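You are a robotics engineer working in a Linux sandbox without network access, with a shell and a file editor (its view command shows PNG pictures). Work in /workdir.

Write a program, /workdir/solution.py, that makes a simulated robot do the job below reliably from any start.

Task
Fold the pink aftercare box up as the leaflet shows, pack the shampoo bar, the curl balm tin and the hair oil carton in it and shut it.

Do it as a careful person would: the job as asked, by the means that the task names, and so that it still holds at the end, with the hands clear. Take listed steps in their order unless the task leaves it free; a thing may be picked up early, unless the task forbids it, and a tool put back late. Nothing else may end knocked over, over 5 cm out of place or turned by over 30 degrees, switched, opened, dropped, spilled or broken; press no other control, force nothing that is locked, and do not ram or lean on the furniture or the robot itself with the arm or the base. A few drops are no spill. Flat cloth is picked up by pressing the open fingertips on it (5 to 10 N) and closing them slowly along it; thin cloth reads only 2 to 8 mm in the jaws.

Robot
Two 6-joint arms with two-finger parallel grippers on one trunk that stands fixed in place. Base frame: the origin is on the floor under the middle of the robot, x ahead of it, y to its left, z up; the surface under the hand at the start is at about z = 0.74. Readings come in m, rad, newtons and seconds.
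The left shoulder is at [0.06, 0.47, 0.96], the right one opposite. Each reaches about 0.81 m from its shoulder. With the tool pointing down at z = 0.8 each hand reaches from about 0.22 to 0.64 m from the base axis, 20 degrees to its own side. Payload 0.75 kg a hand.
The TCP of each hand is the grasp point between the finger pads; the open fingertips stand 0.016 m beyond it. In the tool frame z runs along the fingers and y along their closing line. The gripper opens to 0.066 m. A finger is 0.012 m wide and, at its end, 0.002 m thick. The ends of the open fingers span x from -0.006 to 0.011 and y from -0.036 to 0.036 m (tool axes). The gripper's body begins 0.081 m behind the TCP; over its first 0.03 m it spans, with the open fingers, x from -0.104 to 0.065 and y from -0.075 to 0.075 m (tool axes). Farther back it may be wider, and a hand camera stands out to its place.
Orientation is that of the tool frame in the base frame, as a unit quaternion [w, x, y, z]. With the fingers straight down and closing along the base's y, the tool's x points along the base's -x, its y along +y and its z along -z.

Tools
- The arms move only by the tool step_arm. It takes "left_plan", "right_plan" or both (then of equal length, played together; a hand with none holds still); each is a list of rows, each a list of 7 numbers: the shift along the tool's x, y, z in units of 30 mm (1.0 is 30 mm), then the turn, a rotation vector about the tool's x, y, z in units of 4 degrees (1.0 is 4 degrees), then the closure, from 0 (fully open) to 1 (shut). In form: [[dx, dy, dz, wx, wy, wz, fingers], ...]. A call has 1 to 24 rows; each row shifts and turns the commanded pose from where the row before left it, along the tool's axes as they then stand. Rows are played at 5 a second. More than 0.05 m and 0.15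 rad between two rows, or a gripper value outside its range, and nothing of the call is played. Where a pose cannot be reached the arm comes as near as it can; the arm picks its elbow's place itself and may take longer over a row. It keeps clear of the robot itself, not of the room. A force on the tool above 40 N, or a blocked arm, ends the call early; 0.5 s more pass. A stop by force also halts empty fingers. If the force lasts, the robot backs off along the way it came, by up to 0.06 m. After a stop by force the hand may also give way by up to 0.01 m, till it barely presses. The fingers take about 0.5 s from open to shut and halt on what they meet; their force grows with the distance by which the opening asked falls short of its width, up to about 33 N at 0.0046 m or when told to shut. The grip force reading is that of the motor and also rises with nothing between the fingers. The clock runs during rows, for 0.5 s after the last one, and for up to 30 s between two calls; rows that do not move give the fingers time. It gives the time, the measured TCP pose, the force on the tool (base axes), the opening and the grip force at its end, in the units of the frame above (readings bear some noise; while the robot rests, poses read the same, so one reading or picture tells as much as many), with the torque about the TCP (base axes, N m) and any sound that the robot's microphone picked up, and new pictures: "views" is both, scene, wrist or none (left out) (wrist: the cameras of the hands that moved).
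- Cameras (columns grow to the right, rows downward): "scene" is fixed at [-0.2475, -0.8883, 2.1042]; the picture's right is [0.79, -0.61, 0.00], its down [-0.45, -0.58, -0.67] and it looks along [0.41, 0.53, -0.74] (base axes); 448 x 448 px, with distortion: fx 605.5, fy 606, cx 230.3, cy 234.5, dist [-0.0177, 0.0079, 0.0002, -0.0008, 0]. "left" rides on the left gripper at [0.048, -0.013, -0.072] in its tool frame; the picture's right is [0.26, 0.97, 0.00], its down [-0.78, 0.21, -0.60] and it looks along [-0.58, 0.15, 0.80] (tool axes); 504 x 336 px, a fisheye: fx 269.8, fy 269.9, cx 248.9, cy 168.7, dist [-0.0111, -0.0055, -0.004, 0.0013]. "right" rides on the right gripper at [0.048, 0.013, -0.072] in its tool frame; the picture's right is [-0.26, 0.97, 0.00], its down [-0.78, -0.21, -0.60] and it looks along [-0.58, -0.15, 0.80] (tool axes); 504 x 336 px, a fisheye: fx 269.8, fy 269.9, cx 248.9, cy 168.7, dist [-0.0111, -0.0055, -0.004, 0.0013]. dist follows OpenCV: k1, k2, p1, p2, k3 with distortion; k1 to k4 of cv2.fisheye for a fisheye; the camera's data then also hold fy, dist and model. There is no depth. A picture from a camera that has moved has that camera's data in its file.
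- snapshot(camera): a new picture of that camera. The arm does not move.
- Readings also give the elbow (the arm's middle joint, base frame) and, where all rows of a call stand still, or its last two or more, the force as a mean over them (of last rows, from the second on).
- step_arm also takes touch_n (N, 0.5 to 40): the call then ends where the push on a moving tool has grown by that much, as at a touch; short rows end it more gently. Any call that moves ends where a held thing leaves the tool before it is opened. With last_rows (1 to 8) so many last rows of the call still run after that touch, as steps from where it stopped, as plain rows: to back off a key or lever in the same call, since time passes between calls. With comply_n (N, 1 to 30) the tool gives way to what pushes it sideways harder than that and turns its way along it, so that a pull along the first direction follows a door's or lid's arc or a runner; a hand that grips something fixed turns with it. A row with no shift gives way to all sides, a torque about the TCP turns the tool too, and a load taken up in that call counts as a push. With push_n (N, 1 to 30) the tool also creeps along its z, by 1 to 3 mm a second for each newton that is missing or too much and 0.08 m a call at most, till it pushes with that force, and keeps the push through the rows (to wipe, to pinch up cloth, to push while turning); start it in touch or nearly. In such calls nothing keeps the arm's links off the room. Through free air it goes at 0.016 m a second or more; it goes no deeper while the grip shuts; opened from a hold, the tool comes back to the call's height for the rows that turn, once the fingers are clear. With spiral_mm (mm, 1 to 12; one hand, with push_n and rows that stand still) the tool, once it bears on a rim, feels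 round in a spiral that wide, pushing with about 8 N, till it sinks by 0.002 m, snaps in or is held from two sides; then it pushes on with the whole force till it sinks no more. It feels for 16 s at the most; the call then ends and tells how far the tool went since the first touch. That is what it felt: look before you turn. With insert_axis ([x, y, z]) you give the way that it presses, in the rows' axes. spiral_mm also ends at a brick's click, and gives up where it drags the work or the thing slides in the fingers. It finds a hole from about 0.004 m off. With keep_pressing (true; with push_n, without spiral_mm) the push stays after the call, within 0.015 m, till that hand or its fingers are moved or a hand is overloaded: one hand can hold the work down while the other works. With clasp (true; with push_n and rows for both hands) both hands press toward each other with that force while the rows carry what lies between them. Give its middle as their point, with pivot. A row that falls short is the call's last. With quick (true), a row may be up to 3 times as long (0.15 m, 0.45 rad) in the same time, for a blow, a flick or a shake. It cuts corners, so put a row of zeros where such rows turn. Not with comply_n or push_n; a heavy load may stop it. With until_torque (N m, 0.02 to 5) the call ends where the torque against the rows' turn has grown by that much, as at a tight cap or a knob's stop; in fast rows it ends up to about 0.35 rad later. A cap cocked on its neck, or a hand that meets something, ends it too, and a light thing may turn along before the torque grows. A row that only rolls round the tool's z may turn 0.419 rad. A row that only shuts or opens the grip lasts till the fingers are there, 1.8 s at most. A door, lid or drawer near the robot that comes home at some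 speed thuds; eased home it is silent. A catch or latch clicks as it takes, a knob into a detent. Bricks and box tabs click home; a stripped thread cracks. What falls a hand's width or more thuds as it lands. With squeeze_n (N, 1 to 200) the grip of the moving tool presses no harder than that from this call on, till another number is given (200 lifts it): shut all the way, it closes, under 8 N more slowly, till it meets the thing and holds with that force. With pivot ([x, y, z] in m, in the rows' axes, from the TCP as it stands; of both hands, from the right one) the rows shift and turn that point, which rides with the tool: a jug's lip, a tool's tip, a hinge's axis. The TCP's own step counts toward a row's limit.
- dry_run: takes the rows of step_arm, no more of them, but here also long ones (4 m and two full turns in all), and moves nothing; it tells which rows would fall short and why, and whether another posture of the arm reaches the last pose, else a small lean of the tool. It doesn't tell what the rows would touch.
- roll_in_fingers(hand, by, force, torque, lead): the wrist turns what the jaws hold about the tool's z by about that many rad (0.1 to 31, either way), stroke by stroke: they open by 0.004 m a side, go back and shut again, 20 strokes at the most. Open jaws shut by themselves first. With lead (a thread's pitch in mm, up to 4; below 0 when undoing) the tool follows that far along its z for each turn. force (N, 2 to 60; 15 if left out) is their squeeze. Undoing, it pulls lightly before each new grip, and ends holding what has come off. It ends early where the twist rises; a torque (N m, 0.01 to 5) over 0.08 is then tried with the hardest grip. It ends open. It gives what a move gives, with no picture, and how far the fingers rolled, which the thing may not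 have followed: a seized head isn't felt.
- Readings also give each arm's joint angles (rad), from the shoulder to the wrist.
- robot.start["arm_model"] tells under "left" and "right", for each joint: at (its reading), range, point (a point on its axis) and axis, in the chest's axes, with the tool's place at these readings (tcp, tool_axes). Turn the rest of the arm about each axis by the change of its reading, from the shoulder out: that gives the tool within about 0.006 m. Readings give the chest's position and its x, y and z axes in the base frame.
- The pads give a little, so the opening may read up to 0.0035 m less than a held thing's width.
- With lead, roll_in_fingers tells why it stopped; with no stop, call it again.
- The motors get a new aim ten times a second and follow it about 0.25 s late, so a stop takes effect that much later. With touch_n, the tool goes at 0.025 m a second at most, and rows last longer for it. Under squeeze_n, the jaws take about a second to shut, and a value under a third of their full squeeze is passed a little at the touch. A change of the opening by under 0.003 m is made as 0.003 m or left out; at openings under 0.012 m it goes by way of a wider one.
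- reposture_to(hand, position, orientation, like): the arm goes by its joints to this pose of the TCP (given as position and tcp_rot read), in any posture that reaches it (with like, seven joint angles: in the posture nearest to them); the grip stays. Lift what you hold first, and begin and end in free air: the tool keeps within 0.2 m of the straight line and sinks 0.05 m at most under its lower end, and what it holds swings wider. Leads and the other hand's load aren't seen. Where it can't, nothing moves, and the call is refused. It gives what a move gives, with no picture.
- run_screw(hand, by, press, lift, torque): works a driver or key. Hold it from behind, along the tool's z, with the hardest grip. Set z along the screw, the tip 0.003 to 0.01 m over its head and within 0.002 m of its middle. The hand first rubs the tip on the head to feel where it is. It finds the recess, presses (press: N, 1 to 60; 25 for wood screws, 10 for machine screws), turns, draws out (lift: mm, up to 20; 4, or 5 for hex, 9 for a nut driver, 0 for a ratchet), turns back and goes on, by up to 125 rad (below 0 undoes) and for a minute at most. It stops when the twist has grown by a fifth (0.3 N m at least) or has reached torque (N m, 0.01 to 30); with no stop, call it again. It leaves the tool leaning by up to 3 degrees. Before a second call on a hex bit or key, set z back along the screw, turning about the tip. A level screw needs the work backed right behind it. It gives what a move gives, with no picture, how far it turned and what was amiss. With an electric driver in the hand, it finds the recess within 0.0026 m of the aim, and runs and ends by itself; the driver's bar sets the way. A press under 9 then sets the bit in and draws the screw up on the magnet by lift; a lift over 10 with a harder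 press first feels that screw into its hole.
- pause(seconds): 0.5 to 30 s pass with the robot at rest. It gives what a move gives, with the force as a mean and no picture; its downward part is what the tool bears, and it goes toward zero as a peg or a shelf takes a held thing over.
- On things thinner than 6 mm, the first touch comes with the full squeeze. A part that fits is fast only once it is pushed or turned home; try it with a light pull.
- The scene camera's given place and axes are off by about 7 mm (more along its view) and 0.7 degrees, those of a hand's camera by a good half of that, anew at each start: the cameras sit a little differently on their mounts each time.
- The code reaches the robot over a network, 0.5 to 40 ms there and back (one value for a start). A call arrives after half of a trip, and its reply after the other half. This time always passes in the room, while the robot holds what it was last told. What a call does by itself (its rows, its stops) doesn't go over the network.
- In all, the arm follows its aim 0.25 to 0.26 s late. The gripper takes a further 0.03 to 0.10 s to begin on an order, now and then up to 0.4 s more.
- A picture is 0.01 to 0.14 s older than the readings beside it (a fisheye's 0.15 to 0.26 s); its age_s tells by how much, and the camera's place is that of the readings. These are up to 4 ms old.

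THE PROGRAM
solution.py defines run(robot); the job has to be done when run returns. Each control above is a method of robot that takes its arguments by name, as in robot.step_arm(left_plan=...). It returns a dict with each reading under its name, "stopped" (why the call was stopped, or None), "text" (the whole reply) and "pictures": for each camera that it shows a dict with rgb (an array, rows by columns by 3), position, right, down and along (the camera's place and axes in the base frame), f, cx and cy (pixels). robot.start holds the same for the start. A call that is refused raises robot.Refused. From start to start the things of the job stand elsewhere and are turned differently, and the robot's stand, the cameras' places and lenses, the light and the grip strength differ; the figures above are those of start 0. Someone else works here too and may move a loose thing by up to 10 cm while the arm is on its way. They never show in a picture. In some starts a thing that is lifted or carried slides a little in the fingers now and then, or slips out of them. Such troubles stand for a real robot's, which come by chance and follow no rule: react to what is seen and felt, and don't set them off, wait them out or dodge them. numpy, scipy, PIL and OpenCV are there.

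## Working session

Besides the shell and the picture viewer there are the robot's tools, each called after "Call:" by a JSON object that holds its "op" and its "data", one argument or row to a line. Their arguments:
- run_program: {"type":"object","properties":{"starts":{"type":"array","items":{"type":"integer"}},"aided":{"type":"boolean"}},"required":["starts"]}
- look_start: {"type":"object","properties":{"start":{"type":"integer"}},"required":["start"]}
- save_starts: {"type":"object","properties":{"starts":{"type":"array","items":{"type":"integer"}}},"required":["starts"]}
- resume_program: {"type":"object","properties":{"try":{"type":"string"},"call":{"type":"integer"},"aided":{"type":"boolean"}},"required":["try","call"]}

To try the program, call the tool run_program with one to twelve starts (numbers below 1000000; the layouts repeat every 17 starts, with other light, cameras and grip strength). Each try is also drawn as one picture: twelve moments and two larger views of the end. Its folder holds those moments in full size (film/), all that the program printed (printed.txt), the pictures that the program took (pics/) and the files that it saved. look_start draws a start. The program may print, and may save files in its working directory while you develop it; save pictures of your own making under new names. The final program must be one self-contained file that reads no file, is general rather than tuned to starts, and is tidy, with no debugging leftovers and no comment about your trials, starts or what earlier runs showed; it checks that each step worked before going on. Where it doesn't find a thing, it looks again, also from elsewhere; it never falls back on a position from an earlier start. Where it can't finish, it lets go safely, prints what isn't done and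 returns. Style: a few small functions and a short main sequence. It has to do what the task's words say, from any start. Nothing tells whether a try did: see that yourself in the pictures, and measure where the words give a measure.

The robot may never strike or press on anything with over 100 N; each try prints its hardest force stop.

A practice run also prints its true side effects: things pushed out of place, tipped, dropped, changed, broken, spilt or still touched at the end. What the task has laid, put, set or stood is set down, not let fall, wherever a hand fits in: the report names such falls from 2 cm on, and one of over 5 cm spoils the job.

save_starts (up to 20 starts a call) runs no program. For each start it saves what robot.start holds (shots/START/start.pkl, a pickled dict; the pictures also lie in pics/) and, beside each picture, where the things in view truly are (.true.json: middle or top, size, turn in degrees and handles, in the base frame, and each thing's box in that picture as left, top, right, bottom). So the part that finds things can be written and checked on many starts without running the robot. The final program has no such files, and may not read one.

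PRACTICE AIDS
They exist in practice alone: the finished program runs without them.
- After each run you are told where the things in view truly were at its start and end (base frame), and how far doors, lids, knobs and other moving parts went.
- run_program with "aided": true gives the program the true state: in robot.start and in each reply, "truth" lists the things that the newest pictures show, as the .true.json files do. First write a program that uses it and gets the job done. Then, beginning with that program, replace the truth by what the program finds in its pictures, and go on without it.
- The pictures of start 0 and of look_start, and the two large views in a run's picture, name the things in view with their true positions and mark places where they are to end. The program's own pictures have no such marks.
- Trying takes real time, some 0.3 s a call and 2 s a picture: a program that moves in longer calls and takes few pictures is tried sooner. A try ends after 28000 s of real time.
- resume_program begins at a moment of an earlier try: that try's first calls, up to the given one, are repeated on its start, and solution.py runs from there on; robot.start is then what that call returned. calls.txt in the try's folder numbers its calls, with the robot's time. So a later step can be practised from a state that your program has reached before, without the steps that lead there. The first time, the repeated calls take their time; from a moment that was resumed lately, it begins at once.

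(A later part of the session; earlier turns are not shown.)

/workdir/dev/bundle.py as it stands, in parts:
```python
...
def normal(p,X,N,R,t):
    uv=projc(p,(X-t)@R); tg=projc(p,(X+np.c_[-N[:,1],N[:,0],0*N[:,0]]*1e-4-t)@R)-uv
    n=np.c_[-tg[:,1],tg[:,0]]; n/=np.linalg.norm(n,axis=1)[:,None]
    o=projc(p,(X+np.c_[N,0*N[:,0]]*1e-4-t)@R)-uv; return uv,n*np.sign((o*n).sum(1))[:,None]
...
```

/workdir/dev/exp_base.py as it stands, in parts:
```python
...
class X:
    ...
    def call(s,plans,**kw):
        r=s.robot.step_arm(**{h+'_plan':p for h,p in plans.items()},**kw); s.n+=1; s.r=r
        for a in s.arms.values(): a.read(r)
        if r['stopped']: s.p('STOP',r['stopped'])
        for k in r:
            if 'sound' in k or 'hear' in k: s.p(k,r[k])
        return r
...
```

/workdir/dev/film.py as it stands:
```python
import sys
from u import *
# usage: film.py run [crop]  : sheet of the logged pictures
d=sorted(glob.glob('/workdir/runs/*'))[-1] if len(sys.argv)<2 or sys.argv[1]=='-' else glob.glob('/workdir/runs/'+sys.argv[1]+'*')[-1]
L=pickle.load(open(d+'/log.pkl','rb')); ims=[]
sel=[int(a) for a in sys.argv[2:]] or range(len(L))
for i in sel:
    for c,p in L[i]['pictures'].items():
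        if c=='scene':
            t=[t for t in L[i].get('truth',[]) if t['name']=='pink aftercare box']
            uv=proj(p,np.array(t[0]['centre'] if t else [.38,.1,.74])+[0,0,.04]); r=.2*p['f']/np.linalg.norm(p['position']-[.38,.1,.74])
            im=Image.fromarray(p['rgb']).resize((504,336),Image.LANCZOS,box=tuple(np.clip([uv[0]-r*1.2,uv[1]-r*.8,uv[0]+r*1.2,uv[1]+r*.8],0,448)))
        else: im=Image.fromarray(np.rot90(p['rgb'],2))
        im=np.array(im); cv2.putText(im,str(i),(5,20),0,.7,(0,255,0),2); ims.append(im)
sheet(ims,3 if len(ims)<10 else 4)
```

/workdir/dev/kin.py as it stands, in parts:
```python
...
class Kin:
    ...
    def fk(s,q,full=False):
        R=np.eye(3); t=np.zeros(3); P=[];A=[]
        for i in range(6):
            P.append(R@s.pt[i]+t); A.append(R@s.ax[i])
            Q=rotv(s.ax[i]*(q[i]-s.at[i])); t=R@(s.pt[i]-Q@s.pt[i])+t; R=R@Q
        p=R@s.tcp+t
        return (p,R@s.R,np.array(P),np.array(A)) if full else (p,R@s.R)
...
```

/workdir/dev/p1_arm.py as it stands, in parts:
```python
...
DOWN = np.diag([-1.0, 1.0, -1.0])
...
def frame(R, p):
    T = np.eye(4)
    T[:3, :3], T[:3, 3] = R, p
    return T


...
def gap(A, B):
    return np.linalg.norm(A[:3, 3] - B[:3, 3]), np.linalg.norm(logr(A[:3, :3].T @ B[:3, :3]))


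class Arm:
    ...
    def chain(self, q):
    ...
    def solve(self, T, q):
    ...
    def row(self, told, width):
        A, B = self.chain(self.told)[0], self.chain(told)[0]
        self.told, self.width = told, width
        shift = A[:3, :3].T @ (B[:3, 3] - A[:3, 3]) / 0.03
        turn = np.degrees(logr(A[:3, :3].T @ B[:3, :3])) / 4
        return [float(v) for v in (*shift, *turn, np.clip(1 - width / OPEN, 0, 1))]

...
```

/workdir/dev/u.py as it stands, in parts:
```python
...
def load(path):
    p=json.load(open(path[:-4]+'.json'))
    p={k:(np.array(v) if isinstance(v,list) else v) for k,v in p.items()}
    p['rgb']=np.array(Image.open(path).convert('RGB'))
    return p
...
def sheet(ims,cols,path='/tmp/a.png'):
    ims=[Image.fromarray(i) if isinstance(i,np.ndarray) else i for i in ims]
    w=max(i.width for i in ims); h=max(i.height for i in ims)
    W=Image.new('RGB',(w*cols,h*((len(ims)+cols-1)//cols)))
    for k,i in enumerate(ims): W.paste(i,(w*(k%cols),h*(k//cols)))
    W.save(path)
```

View /tmp/a.png

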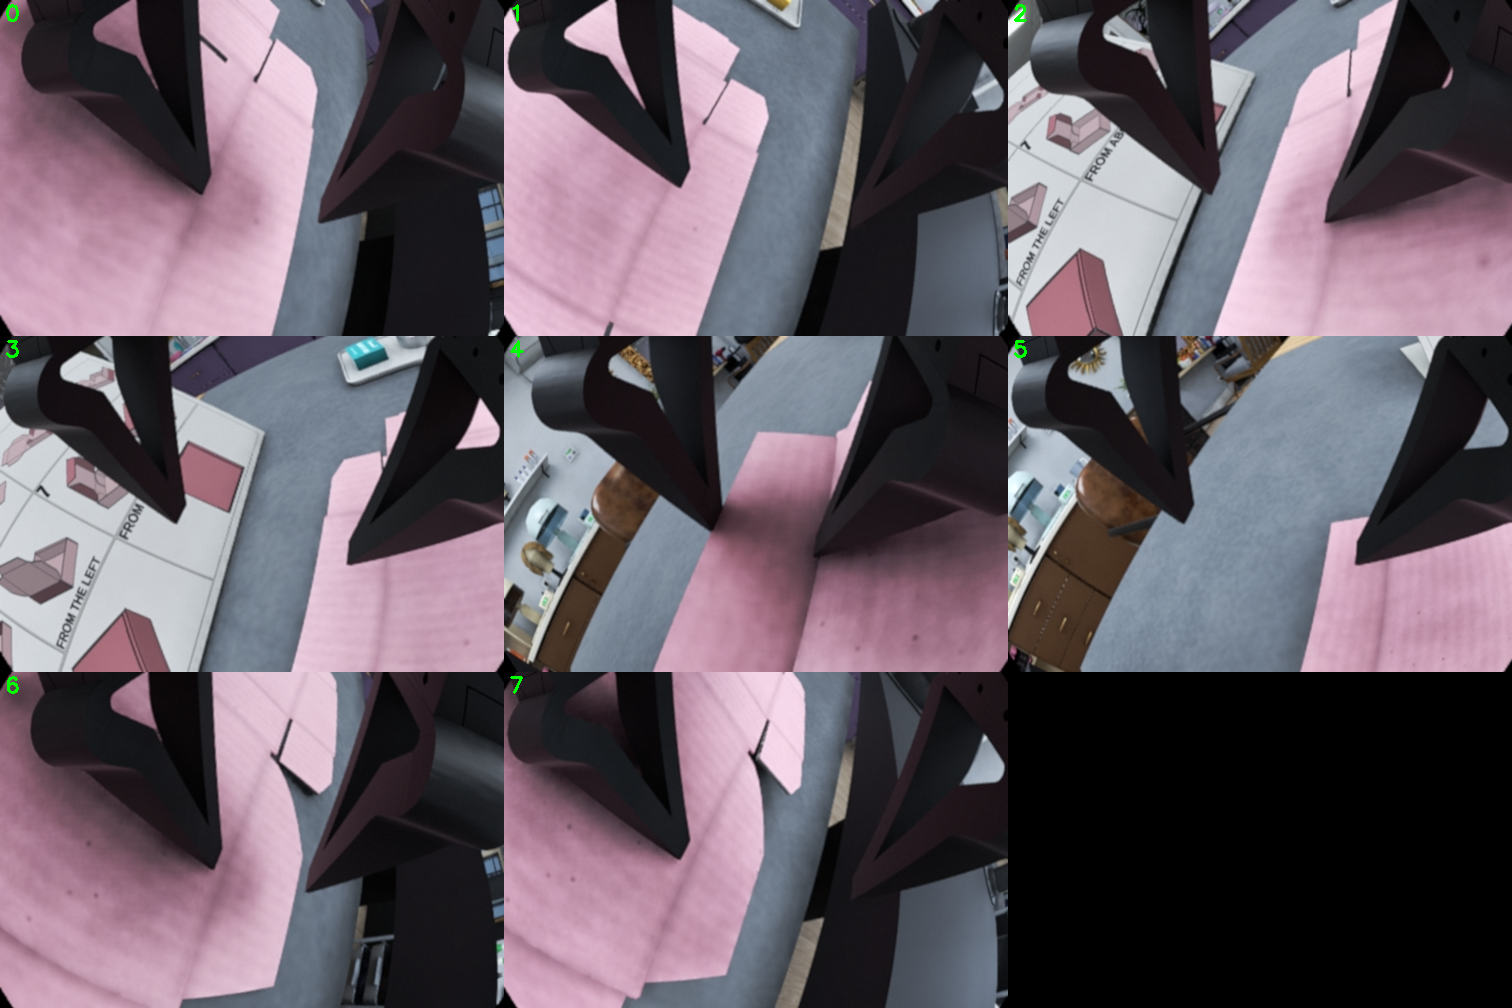

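```bash
cd /workdir/dev
cat p1_arm.py exp_base.py - > ../solution.py <<'EOF'
def run(robot):
    x=X(robot); D=[]; rng=np.random.default_rng(0)
    def cmd(h,q,n=1,tag=''):
        a=x.arms[h]; q0=a.told; d,t=gap(a.chain(q0)[0],a.chain(q)[0]); n=max(n,int(np.ceil(max(d/.025,t/.1))))
        rows=[a.row(q0+(q-q0)*(i+1)/n,a.width) for i in range(n)]
        for i in range(0,n,24): r=x.call({h:rows[i:i+24]})
        a.aim=q; D.append((h,tag,q,a.q.copy(),a.force,r[h+'_wrist_torque']))
    for h,o,ps in (('left','right',[(.3,.3,.86),(.42,.05,.86)]),('right','left',[(.3,-.2,.86),(.36,.04,.86)])):
        a=x.arms[o]; cmd(o,a.solve(frame(DOWN,[.25,.45 if o=='left' else -.45,1.0]),a.q)[0])
        a=x.arms[h]
        for p in ps:
            q=a.solve(frame(DOWN,p),a.q)[0]; cmd(h,q)
            for k in [1]*8+[-1]*12+[1]*6:
                cmd(h,a.told+k*np.array([3,5,-4,4,4,4])*1e-3,tag='step')
            for i in range(10): cmd(h,q+rng.normal(0,.04,6),tag='rand')
    h='right'; a=x.arms[h]
    q=a.solve(frame(DOWN,[.26,-.43,.80]),a.q)[0]; cmd(h,a.solve(frame(DOWN,[.26,-.43,.90]),a.q)[0]); a.width=0; cmd(h,q,4)
    for z in np.r_[np.arange(.775,.751,-.002)]: cmd(h,a.solve(frame(DOWN,[.26,-.43,z]),a.q)[0],tag='press')
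    q=a.told
    for j in (0,3,4,5):
        for k in (1,2,0,-1,-2,0): cmd(h,q+np.eye(6)[j]*k*.015,tag='j%d'%j)
    cmd(h,a.solve(frame(DOWN,[.26,-.43,.90]),a.q)[0])
    pickle.dump(D,open('D.pkl','wb'))
EOF
```

```text
(no output)
```

Call:
{"op": "run_program", "data": {
  "starts": [7,12]
}}

```text
start 7: the program ran to its end; ended at 167 s after 192 calls; force stops 1, the hardest at 47 N; side effects: none; picture: runs/006_start7/film.png
truly, at the start (base frame, m): pink aftercare box middle [0.379, 0.065, 0.741], turned 5.0 degrees; shampoo bar middle [0.49, -0.268, 0.754], turned 107.0 degrees; pink aftercare box inside top [0.379, 0.067, 0.743], turned 5.0 degrees; curl balm tin middle [0.414, -0.286, 0.754], turned 95.0 degrees; hair oil carton middle [0.343, -0.302, 0.754], turned 100.0 degrees; pink aftercare box left side middle [0.273, 0.056, 0.741], turned to -0.0 degrees (shut 90.0, open 0.0); pink aftercare box back wall middle [0.37, 0.166, 0.741], turned to -0.0 degrees (shut 90.0, open 0.0); pink aftercare box left back ear middle [0.265, 0.156, 0.741], turned to 0.0 degrees (shut 90.0, open 0.0); pink aftercare box front wall middle [0.388, -0.036, 0.741], turned to -0.0 degrees (shut 90.0, open 0.0); pink aftercare box right side middle [0.485, 0.075, 0.741], turned to -0.0 degrees (shut 90.0, open 0.0); pink aftercare box left front ear middle [0.283, -0.046, 0.741], turned to -0.0 degrees (shut 90.0, open 0.0); pink aftercare box wall top middle [0.391, -0.064, 0.741], turned to -0.0 degrees (shut 90.0, open 0.0); pink aftercare box right back ear middle [0.476, 0.175, 0.741], turned to 0.0 degrees (shut 90.0, open 0.0); goods tray middle [0.417, -0.285, 0.745], turned 103.0 degrees; pink aftercare box inner wall middle [0.393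, -0.091, 0.741], turned to 0.0 degrees (shut 90.0, open 0.0); pink aftercare box right front ear middle [0.494, -0.028, 0.741], turned to -0.0 degrees (shut 90.0, open 0.0)
truly, at the end (base frame, m): pink aftercare box middle [0.379, 0.065, 0.741], turned 5.0 degrees; shampoo bar middle [0.49, -0.268, 0.754], turned 107.0 degrees; pink aftercare box inside top [0.379, 0.067, 0.743], turned 5.0 degrees; curl balm tin middle [0.414, -0.286, 0.754], turned 95.0 degrees; hair oil carton middle [0.343, -0.302, 0.754], turned 100.0 degrees; goods tray middle [0.417, -0.285, 0.745], turned 103.0 degrees; pink aftercare box lid flap middle [0.354, 0.353, 0.741], turned to 0.0 degrees (shut 90.0, open 0.0); pink aftercare box left lid wing middle [0.266, 0.256, 0.741], turned to 0.0 degrees (shut 90.0, open 0.0); pink aftercare box lid middle [0.362, 0.262, 0.741], turned to 0.0 degrees (shut 90.0, open 0.0); pink aftercare box right lid wing middle [0.457, 0.273, 0.741], turned to 0.0 degrees (shut 90.0, open 0.0); pink aftercare box left back ear middle [0.265, 0.156, 0.741], turned to 0.0 degrees (shut 90.0, open 0.0); pink aftercare box inner wall middle [0.393, -0.091, 0.741], turned to 0.0 degrees (shut 90.0, open 0.0); pink aftercare box back wall middle [0.37, 0.166, 0.741], turned to -0.0 degrees (shut 90.0, open 0.0); pink aftercare box left front ear middle [0.283, -0.046, 0.741], turned to -0.0 degrees (shut 90.0, open 0.0); pink aftercare box wall top middle [0.391, -0.064, 0.741], turned to -0.0 degrees (shut 90.0, open 0.0); pink aftercare box right back ear middle [0.476, 0.175, 0.741], turned to 0.0 degrees (shut 90.0, open 0.0)
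truly, parts that move: pink aftercare box left side turns from 90 (shut) to 0 (open) degrees: -0 at the start, -0 to -0 on the way, -0 at the end; pink aftercare box back wall turns from 90 (shut) to 0 (open) degrees: -0 at the start, -0 to -0 on the way, -0 at the end; pink aftercare box left back ear turns from 90 (shut) to 0 (open) degrees: 0 at the start, 0 to 0 on the way, 0 at the end; pink aftercare box front wall turns from 90 (shut) to 0 (open) degrees: -0 at the start, -0 to -0 on the way, -0 at the end; pink aftercare box right side turns from 90 (shut) to 0 (open) degrees: -0 at the start, -0 to -0 on the way, -0 at the end; pink aftercare box left front ear turns from 90 (shut) to 0 (open) degrees: -0 at the start, -0 to -0 on the way, -0 at the end; pink aftercare box wall top turns from 90 (shut) to 0 (open) degrees: -0 at the start, -0 to -0 on the way, -0 at the end; pink aftercare box right back ear turns from 90 (shut) to 0 (open) degrees: 0 at the start, 0 to 0 on the way, 0 at the end

start 12: the program ran to its end; ended at 172 s after 192 calls; force stops 0; side effects: none; picture: runs/006_start12/film.png
truly, at the start (base frame, m): pink aftercare box middle [0.43, 0.19, 0.741], turned -2.0 degrees; shampoo bar middle [0.331, -0.158, 0.754], turned -97.0 degrees; pink aftercare box inside top [0.43, 0.192, 0.743], turned -2.0 degrees; curl balm tin middle [0.408, -0.174, 0.754], turned -109.0 degrees; hair oil carton middle [0.479, -0.188, 0.754], turned -104.0 degrees; pink aftercare box left front ear middle [0.32, 0.091, 0.741], turned to -0.0 degrees (shut 90.0, open 0.0); pink aftercare box left side middle [0.323, 0.194, 0.741], turned to -0.0 degrees (shut 90.0, open 0.0); pink aftercare box front wall middle [0.426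, 0.089, 0.741], turned to -0.0 degrees (shut 90.0, open 0.0); pink aftercare box wall top middle [0.426, 0.061, 0.741], turned to -0.0 degrees (shut 90.0, open 0.0); pink aftercare box inner wall middle [0.425, 0.034, 0.741], turned to 0.0 degrees (shut 90.0, open 0.0); goods tray middle [0.405, -0.173, 0.745], turned -101.0 degrees; pink aftercare box left back ear middle [0.327, 0.294, 0.741], turned to 0.0 degrees (shut 90.0, open 0.0); pink aftercare box right front ear middle [0.532, 0.085, 0.741], turned to -0.0 degrees (shut 90.0, open 0.0); pink aftercare box back wall middle [0.433, 0.292, 0.741], turned to -0.0 degrees (shut 90.0, open 0.0); pink aftercare box right side middle [0.536, 0.187, 0.741], turned to -0.0 degrees (shut 90.0, open 0.0); pink aftercare box right back ear middle [0.539, 0.288, 0.741], turned to 0.0 degrees (shut 90.0, open 0.0)
truly, at the end (base frame, m): pink aftercare box middle [0.43, 0.19, 0.741], turned -2.0 degrees; shampoo bar middle [0.331, -0.158, 0.754], turned -97.0 degrees; pink aftercare box inside top [0.43, 0.192, 0.743], turned -2.0 degrees; curl balm tin middle [0.408, -0.174, 0.754], turned -109.0 degrees; hair oil carton middle [0.479, -0.188, 0.754], turned -104.0 degrees; pink aftercare box left lid wing middle [0.34, 0.394, 0.741], turned to 0.0 degrees (shut 90.0, open 0.0); pink aftercare box left back ear middle [0.327, 0.294, 0.741], turned to 0.0 degrees (shut 90.0, open 0.0); pink aftercare box lid flap middle [0.439, 0.479, 0.741], turned to 0.0 degrees (shut 90.0, open 0.0); pink aftercare box lid middle [0.436, 0.388, 0.741], turned to 0.0 degrees (shut 90.0, open 0.0); goods tray middle [0.405, -0.173, 0.745], turned -101.0 degrees; pink aftercare box back wall middle [0.433, 0.292, 0.741], turned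 to -0.0 degrees (shut 90.0, open 0.0); pink aftercare box left side middle [0.323, 0.194, 0.741], turned to -0.0 degrees (shut 90.0, open 0.0); pink aftercare box right lid wing middle [0.531, 0.388, 0.741], turned to 0.0 degrees (shut 90.0, open 0.0); pink aftercare box right back ear middle [0.539, 0.288, 0.741], turned to 0.0 degrees (shut 90.0, open 0.0); pink aftercare box left front ear middle [0.32, 0.091, 0.741], turned to -0.0 degrees (shut 90.0, open 0.0)
truly, parts that move: pink aftercare box left front ear turns from 90 (shut) to 0 (open) degrees: -0 at the start, -0 to -0 on the way, -0 at the end; pink aftercare box left side turns from 90 (shut) to 0 (open) degrees: -0 at the start, -0 to -0 on the way, -0 at the end; pink aftercare box front wall turns from 90 (shut) to 0 (open) degrees: -0 at the start, -0 to -0 on the way, -0 at the end; pink aftercare box wall top turns from 90 (shut) to 0 (open) degrees: -0 at the start, -0 to -0 on the way, -0 at the end; pink aftercare box inner wall turns from 90 (shut) to 0 (open) degrees: 0 at the start, 0 to 0 on the way, 0 at the end; pink aftercare box left back ear turns from 90 (shut) to 0 (open) degrees: 0 at the start, 0 to 0 on the way, 0 at the end; pink aftercare box right front ear turns from 90 (shut) to 0 (open) degrees: -0 at the start, -0 to -0 on the way, -0 at the end; pink aftercare box back wall turns from 90 (shut) to 0 (open) degrees: -0 at the start, -0 to -0 on the way, -0 at the end
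```

```bash
cd /workdir/dev; cat > fric3.py <<'EOF'
from kin import *
import matplotlib
EOF
python3 -c "import matplotlib" 2>&1 | tail -1
cat > plot.py <<'EOF'
import numpy as np, cv2
COL=[(220,0,0),(0,140,0),(0,0,230),(200,120,0),(160,0,160),(0,150,150),(0,0,0)]
def plot(series,title='',w=330,h=240,line=False):
    im=np.full((h,w,3),255,np.uint8); X=np.concatenate([s[0] for s in series]); Y=np.concatenate([s[1] for s in series])
    x0,x1,y0,y1=X.min(),X.max()+1e-9,Y.min(),Y.max()+1e-9
    f=lambda x,y:(int(35+(x-x0)/(x1-x0)*(w-45)),int(h-20-(y-y0)/(y1-y0)*(h-40)))
    if y0<0<y1: cv2.line(im,f(x0,0),f(x1,0),(200,200,200))
    if x0<0<x1: cv2.line(im,f(0,y0),f(0,y1),(200,200,200))
    for k,(x,y) in enumerate(series):
        P=[f(a,b) for a,b in zip(x,y)]
        for p in P: cv2.circle(im,p,2,COL[k%7],-1)
        if line: cv2.polylines(im,[np.array(P)],False,COL[k%7])
    for t,p in ((title,(60,12)),('%.3g'%y1,(0,25)),('%.3g'%y0,(0,h-20)),('%.3g'%x0,(30,h-5)),('%.3g'%x1,(w-40,h-5))): cv2.putText(im,t,p,0,.4,(0,0,0))
    return im
EOF
cat > fric3.py <<'EOF'
from kin import *
from plot import plot
ims=[]
for s in (7,12):
    D=pickle.load(open(f'../runs/006_start{s}/D.pkl','rb'))
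    G=[];
    for d in D:
        if d[1]=='': G.append([])
        G[-1].append(d)
    G=[g for g in G if len(g)>20 and g[1][1]=='step']
    for j in range(6): ims.append(plot([(np.array([d[2][j]-g[0][2][j] for d in g[1:27]])*1e3,np.array([d[3][j]-d[2][j] for d in g[1:27]])*1e3) for g in G],f'{s} step j{j}',line=True))
    for j in range(6): ims.append(plot([(np.array([g[i][2][j]-g[i-1][3][j] for i in range(27,37)])*1e3,np.array([d[3][j]-d[2][j] for d in g[27:37]])*1e3) for g in G],f'{s} rand j{j}'))
    k=Kin('right'); P=[d for d in D if d[1]=='press' or d[1].startswith('j')]; E=[];T=[]
    for d in P:
        p0,R0,Pt,A=k.fk(d[3],True); Jm=np.r_[np.cross(A,p0-Pt).T,A.T]; T.append(Jm.T@np.r_[d[4],d[5]]); E.append(d[3]-d[2])
        if s==12: print(d[1],(p0*1e3).round(1),(E[-1]*1e3).round(0),d[4],d[5])
    E=np.array(E);T=np.array(T)
    for j in range(6): ims.append(plot([(E[:,j]*1e3,T[:,j])],f'{s} tau j{j}'))
sheet(ims,6)
EOF
python3 fric3.py
```

```text
ModuleNotFoundError: No module named 'matplotlib'
press [ 260.4 -430.   776.4] [  3.  -4.  -5. -10.  14.  12.] [1.  0.7 2.1] [0.01, 0.16, 0.02]
press [ 259.9 -430.   773.9] [  4.  -2.  -4. -10.  12.  12.] [0.4 0.2 3.1] [-0.04, 0.15, 0.01]
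press [ 260.2 -429.9  771.9] [  4.  -1.  -4. -10.  11.  12.] [2.  0.2 2.8] [-0.03, 0.13, 0.03]
press [ 259.7 -429.9  770.6] [  5.  -6.  -2. -12.  14.  13.] [1.5 0.4 3.3] [-0.05, 0.14, 0.03]
press [ 258.9 -430.1  767.9] [  4.  -3.  -1. -12.  12.  13.] [0.2 0.2 2.8] [-0.07, 0.16, 0.02]
press [ 259.1 -430.2  765.9] [  4.  -3.  -1. -12.  12.  13.] [-0.4 -0.1  2.5] [-0.06, 0.11, 0.02]
press [ 258.9 -430.2  763.5] [  4.  -1.  -2. -12.  11.  13.] [0.3 0.4 3.4] [-0.04, 0.14, 0.02]
press [ 258.9 -430.3  761.2] [  4.   0.  -1. -14.   9.  15.] [1.7 1.  2.4] [0.0, 0.19, 0.03]
press [ 259.1 -430.3  758.8] [  4.   2.  -2. -14.   7.  15.] [-0.1  0.9  2.6] [-0.03, 0.15, 0.02]
press [ 258.7 -430.3  756.4] [  4.   4.  -1. -14.   7.  15.] [-0.8 -0.6  3.3] [-0.06, 0.13, 0.01]
press [ 258.7 -430.4  754.1] [  3.   5.  -1. -14.   3.  15.] [1.3 1.  2.5] [-0.06, 0.16, 0.02]
press [ 258.7 -430.5  752.8] [  3.   2.  -1. -17.   7.  17.] [0.3 0.  2.4] [-0.04, 0.13, -0.01]
press [ 258.  -430.5  749.9] [  4.   6.  -0. -16.   6.  17.] [-0.3  0.1  3. ] [-0.04, 0.19, 0.05]
j0 [ 257.4 -428.7  750. ] [ -9.   6.   0.   9.   6. -13.] [1.1 0.  0.2] [-0.02, 0.13, 0.06]
j0 [ 256.9 -425.4  750. ] [ -8.   6.  -0.  10.   6. -11.] [ 0.4 -0.7 -1.4] [0.05, -0.09, 0.01]
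j0 [ 257.7 -430.2  750.1] [ -2.   5.   1.  10.   6. -14.] [-0.8 -0.1 -1.2] [0.04, -0.16, -0.06]
j0 [ 258.  -432.6  749.9] [  1.   6.   1.  10.   6. -14.] [-0.7  0.6 -1.4] [0.02, -0.15, -0.04]
j0 [ 258.2 -436.   750. ] [ -0.   5.   2.   9.   6. -13.] [-1.7  0.5 -1.5] [0.01, -0.14, 0.02]
j0 [ 257.6 -430.6  750. ] [ -4.   5.   0.  10.   7. -11.] [ 1.2  0.4 -1.7] [0.03, -0.05, -0.03]
j3 [ 257.6 -430.5  750. ] [-3.  5.  0. -5.  7.  1.] [-1.3 -1.   2.2] [-0.01, 0.04, 0.0]
j3 [ 257.5 -428.5  750.1] [-1.  5.  0.  7.  7. -9.] [-0.3  0.3  1.4] [-0.04, 0.05, 0.03]
j3 [ 257.5 -430.2  750. ] [-1.  6.  0.  7.  7.  1.] [-0.3  0.8 -1.3] [0.05, -0.03, -0.08]
j3 [ 257.8 -431.8  750.1] [-1.  5. -0. -8.  8. 17.] [ 0.9  1.  -1.1] [0.04, -0.09, -0.02]
j3 [ 258.6 -431.4  750.1] [1. 5. 1. 5. 3. 6.] [ 1.5  1.5 -1.3] [0.03, 0.04, -0.06]
j3 [ 258.2 -430.2  750.1] [-0.  5.  1.  3.  3. -6.] [ 1.6 -0.6 -2.1] [-0.01, -0.03, -0.04]
j4 [ 255.1 -430.9  750. ] [-1.  5.  1.  5.  2. -4.] [-0.8 -0.1 -0.8] [0.01, -0.12, -0.01]
j4 [ 254.8 -431.   750. ] [ -2.   5.   1.   7. -12.  -4.] [ 1.1  0.5 -0.1] [0.02, -0.08, 0.0]
j4 [ 257.3 -430.9  749.9] [-3.  6.  1.  2.  6. -2.] [ 2.4  0.4 -0.9] [-0.04, 0.16, -0.01]
j4 [ 259.6 -430.5  750. ] [-2.  5.  2. -0.  9.  1.] [ 0.5 -0.5 -0.5] [0.0, 0.13, -0.05]
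j4 [ 262.9 -429.8  750. ] [-1.  5.  1. -4.  8. 10.] [0.8 0.2 0.2] [0.03, 0.14, -0.02]
j4 [ 260.1 -429.8  749.8] [ 1.  6.  1. -1. -9.  6.] [ 1.6  0.7 -2. ] [0.01, -0.16, -0.01]
j5 [ 259.1 -429.8  749.8] [ 2.  5.  2. -0. -6. -3.] [ 1.6  1.4 -2.9] [0.0, -0.15, 0.0]
j5 [ 258.7 -429.9  749.8] [ 1.  5.  2.  1. -4. -4.] [-0.7  0.7 -0.5] [0.02, -0.15, 0.02]
j5 [ 258.2 -430.1  749.8] [ 1.  5.  3. -1. -2.  6.] [ 1.6  0.2 -1.2] [-0.01, 0.01, -0.04]
j5 [ 258.2 -430.1  749.8] [ 1.  5.  3. -1. -2.  7.] [ 0.5 -0.2 -2.2] [0.05, -0.06, -0.09]
j5 [ 258.2 -430.3  749.8] [ 0.  5.  3. -0. -2. 10.] [1.  0.7 1.2] [-0.01, 0.14, -0.05]
j5 [ 258.1 -430.2  749.8] [ 1.  5.  3. -1. -2.  1.] [ 0.3 -0.1 -1.8] [0.0, -0.09, -0.01]
```

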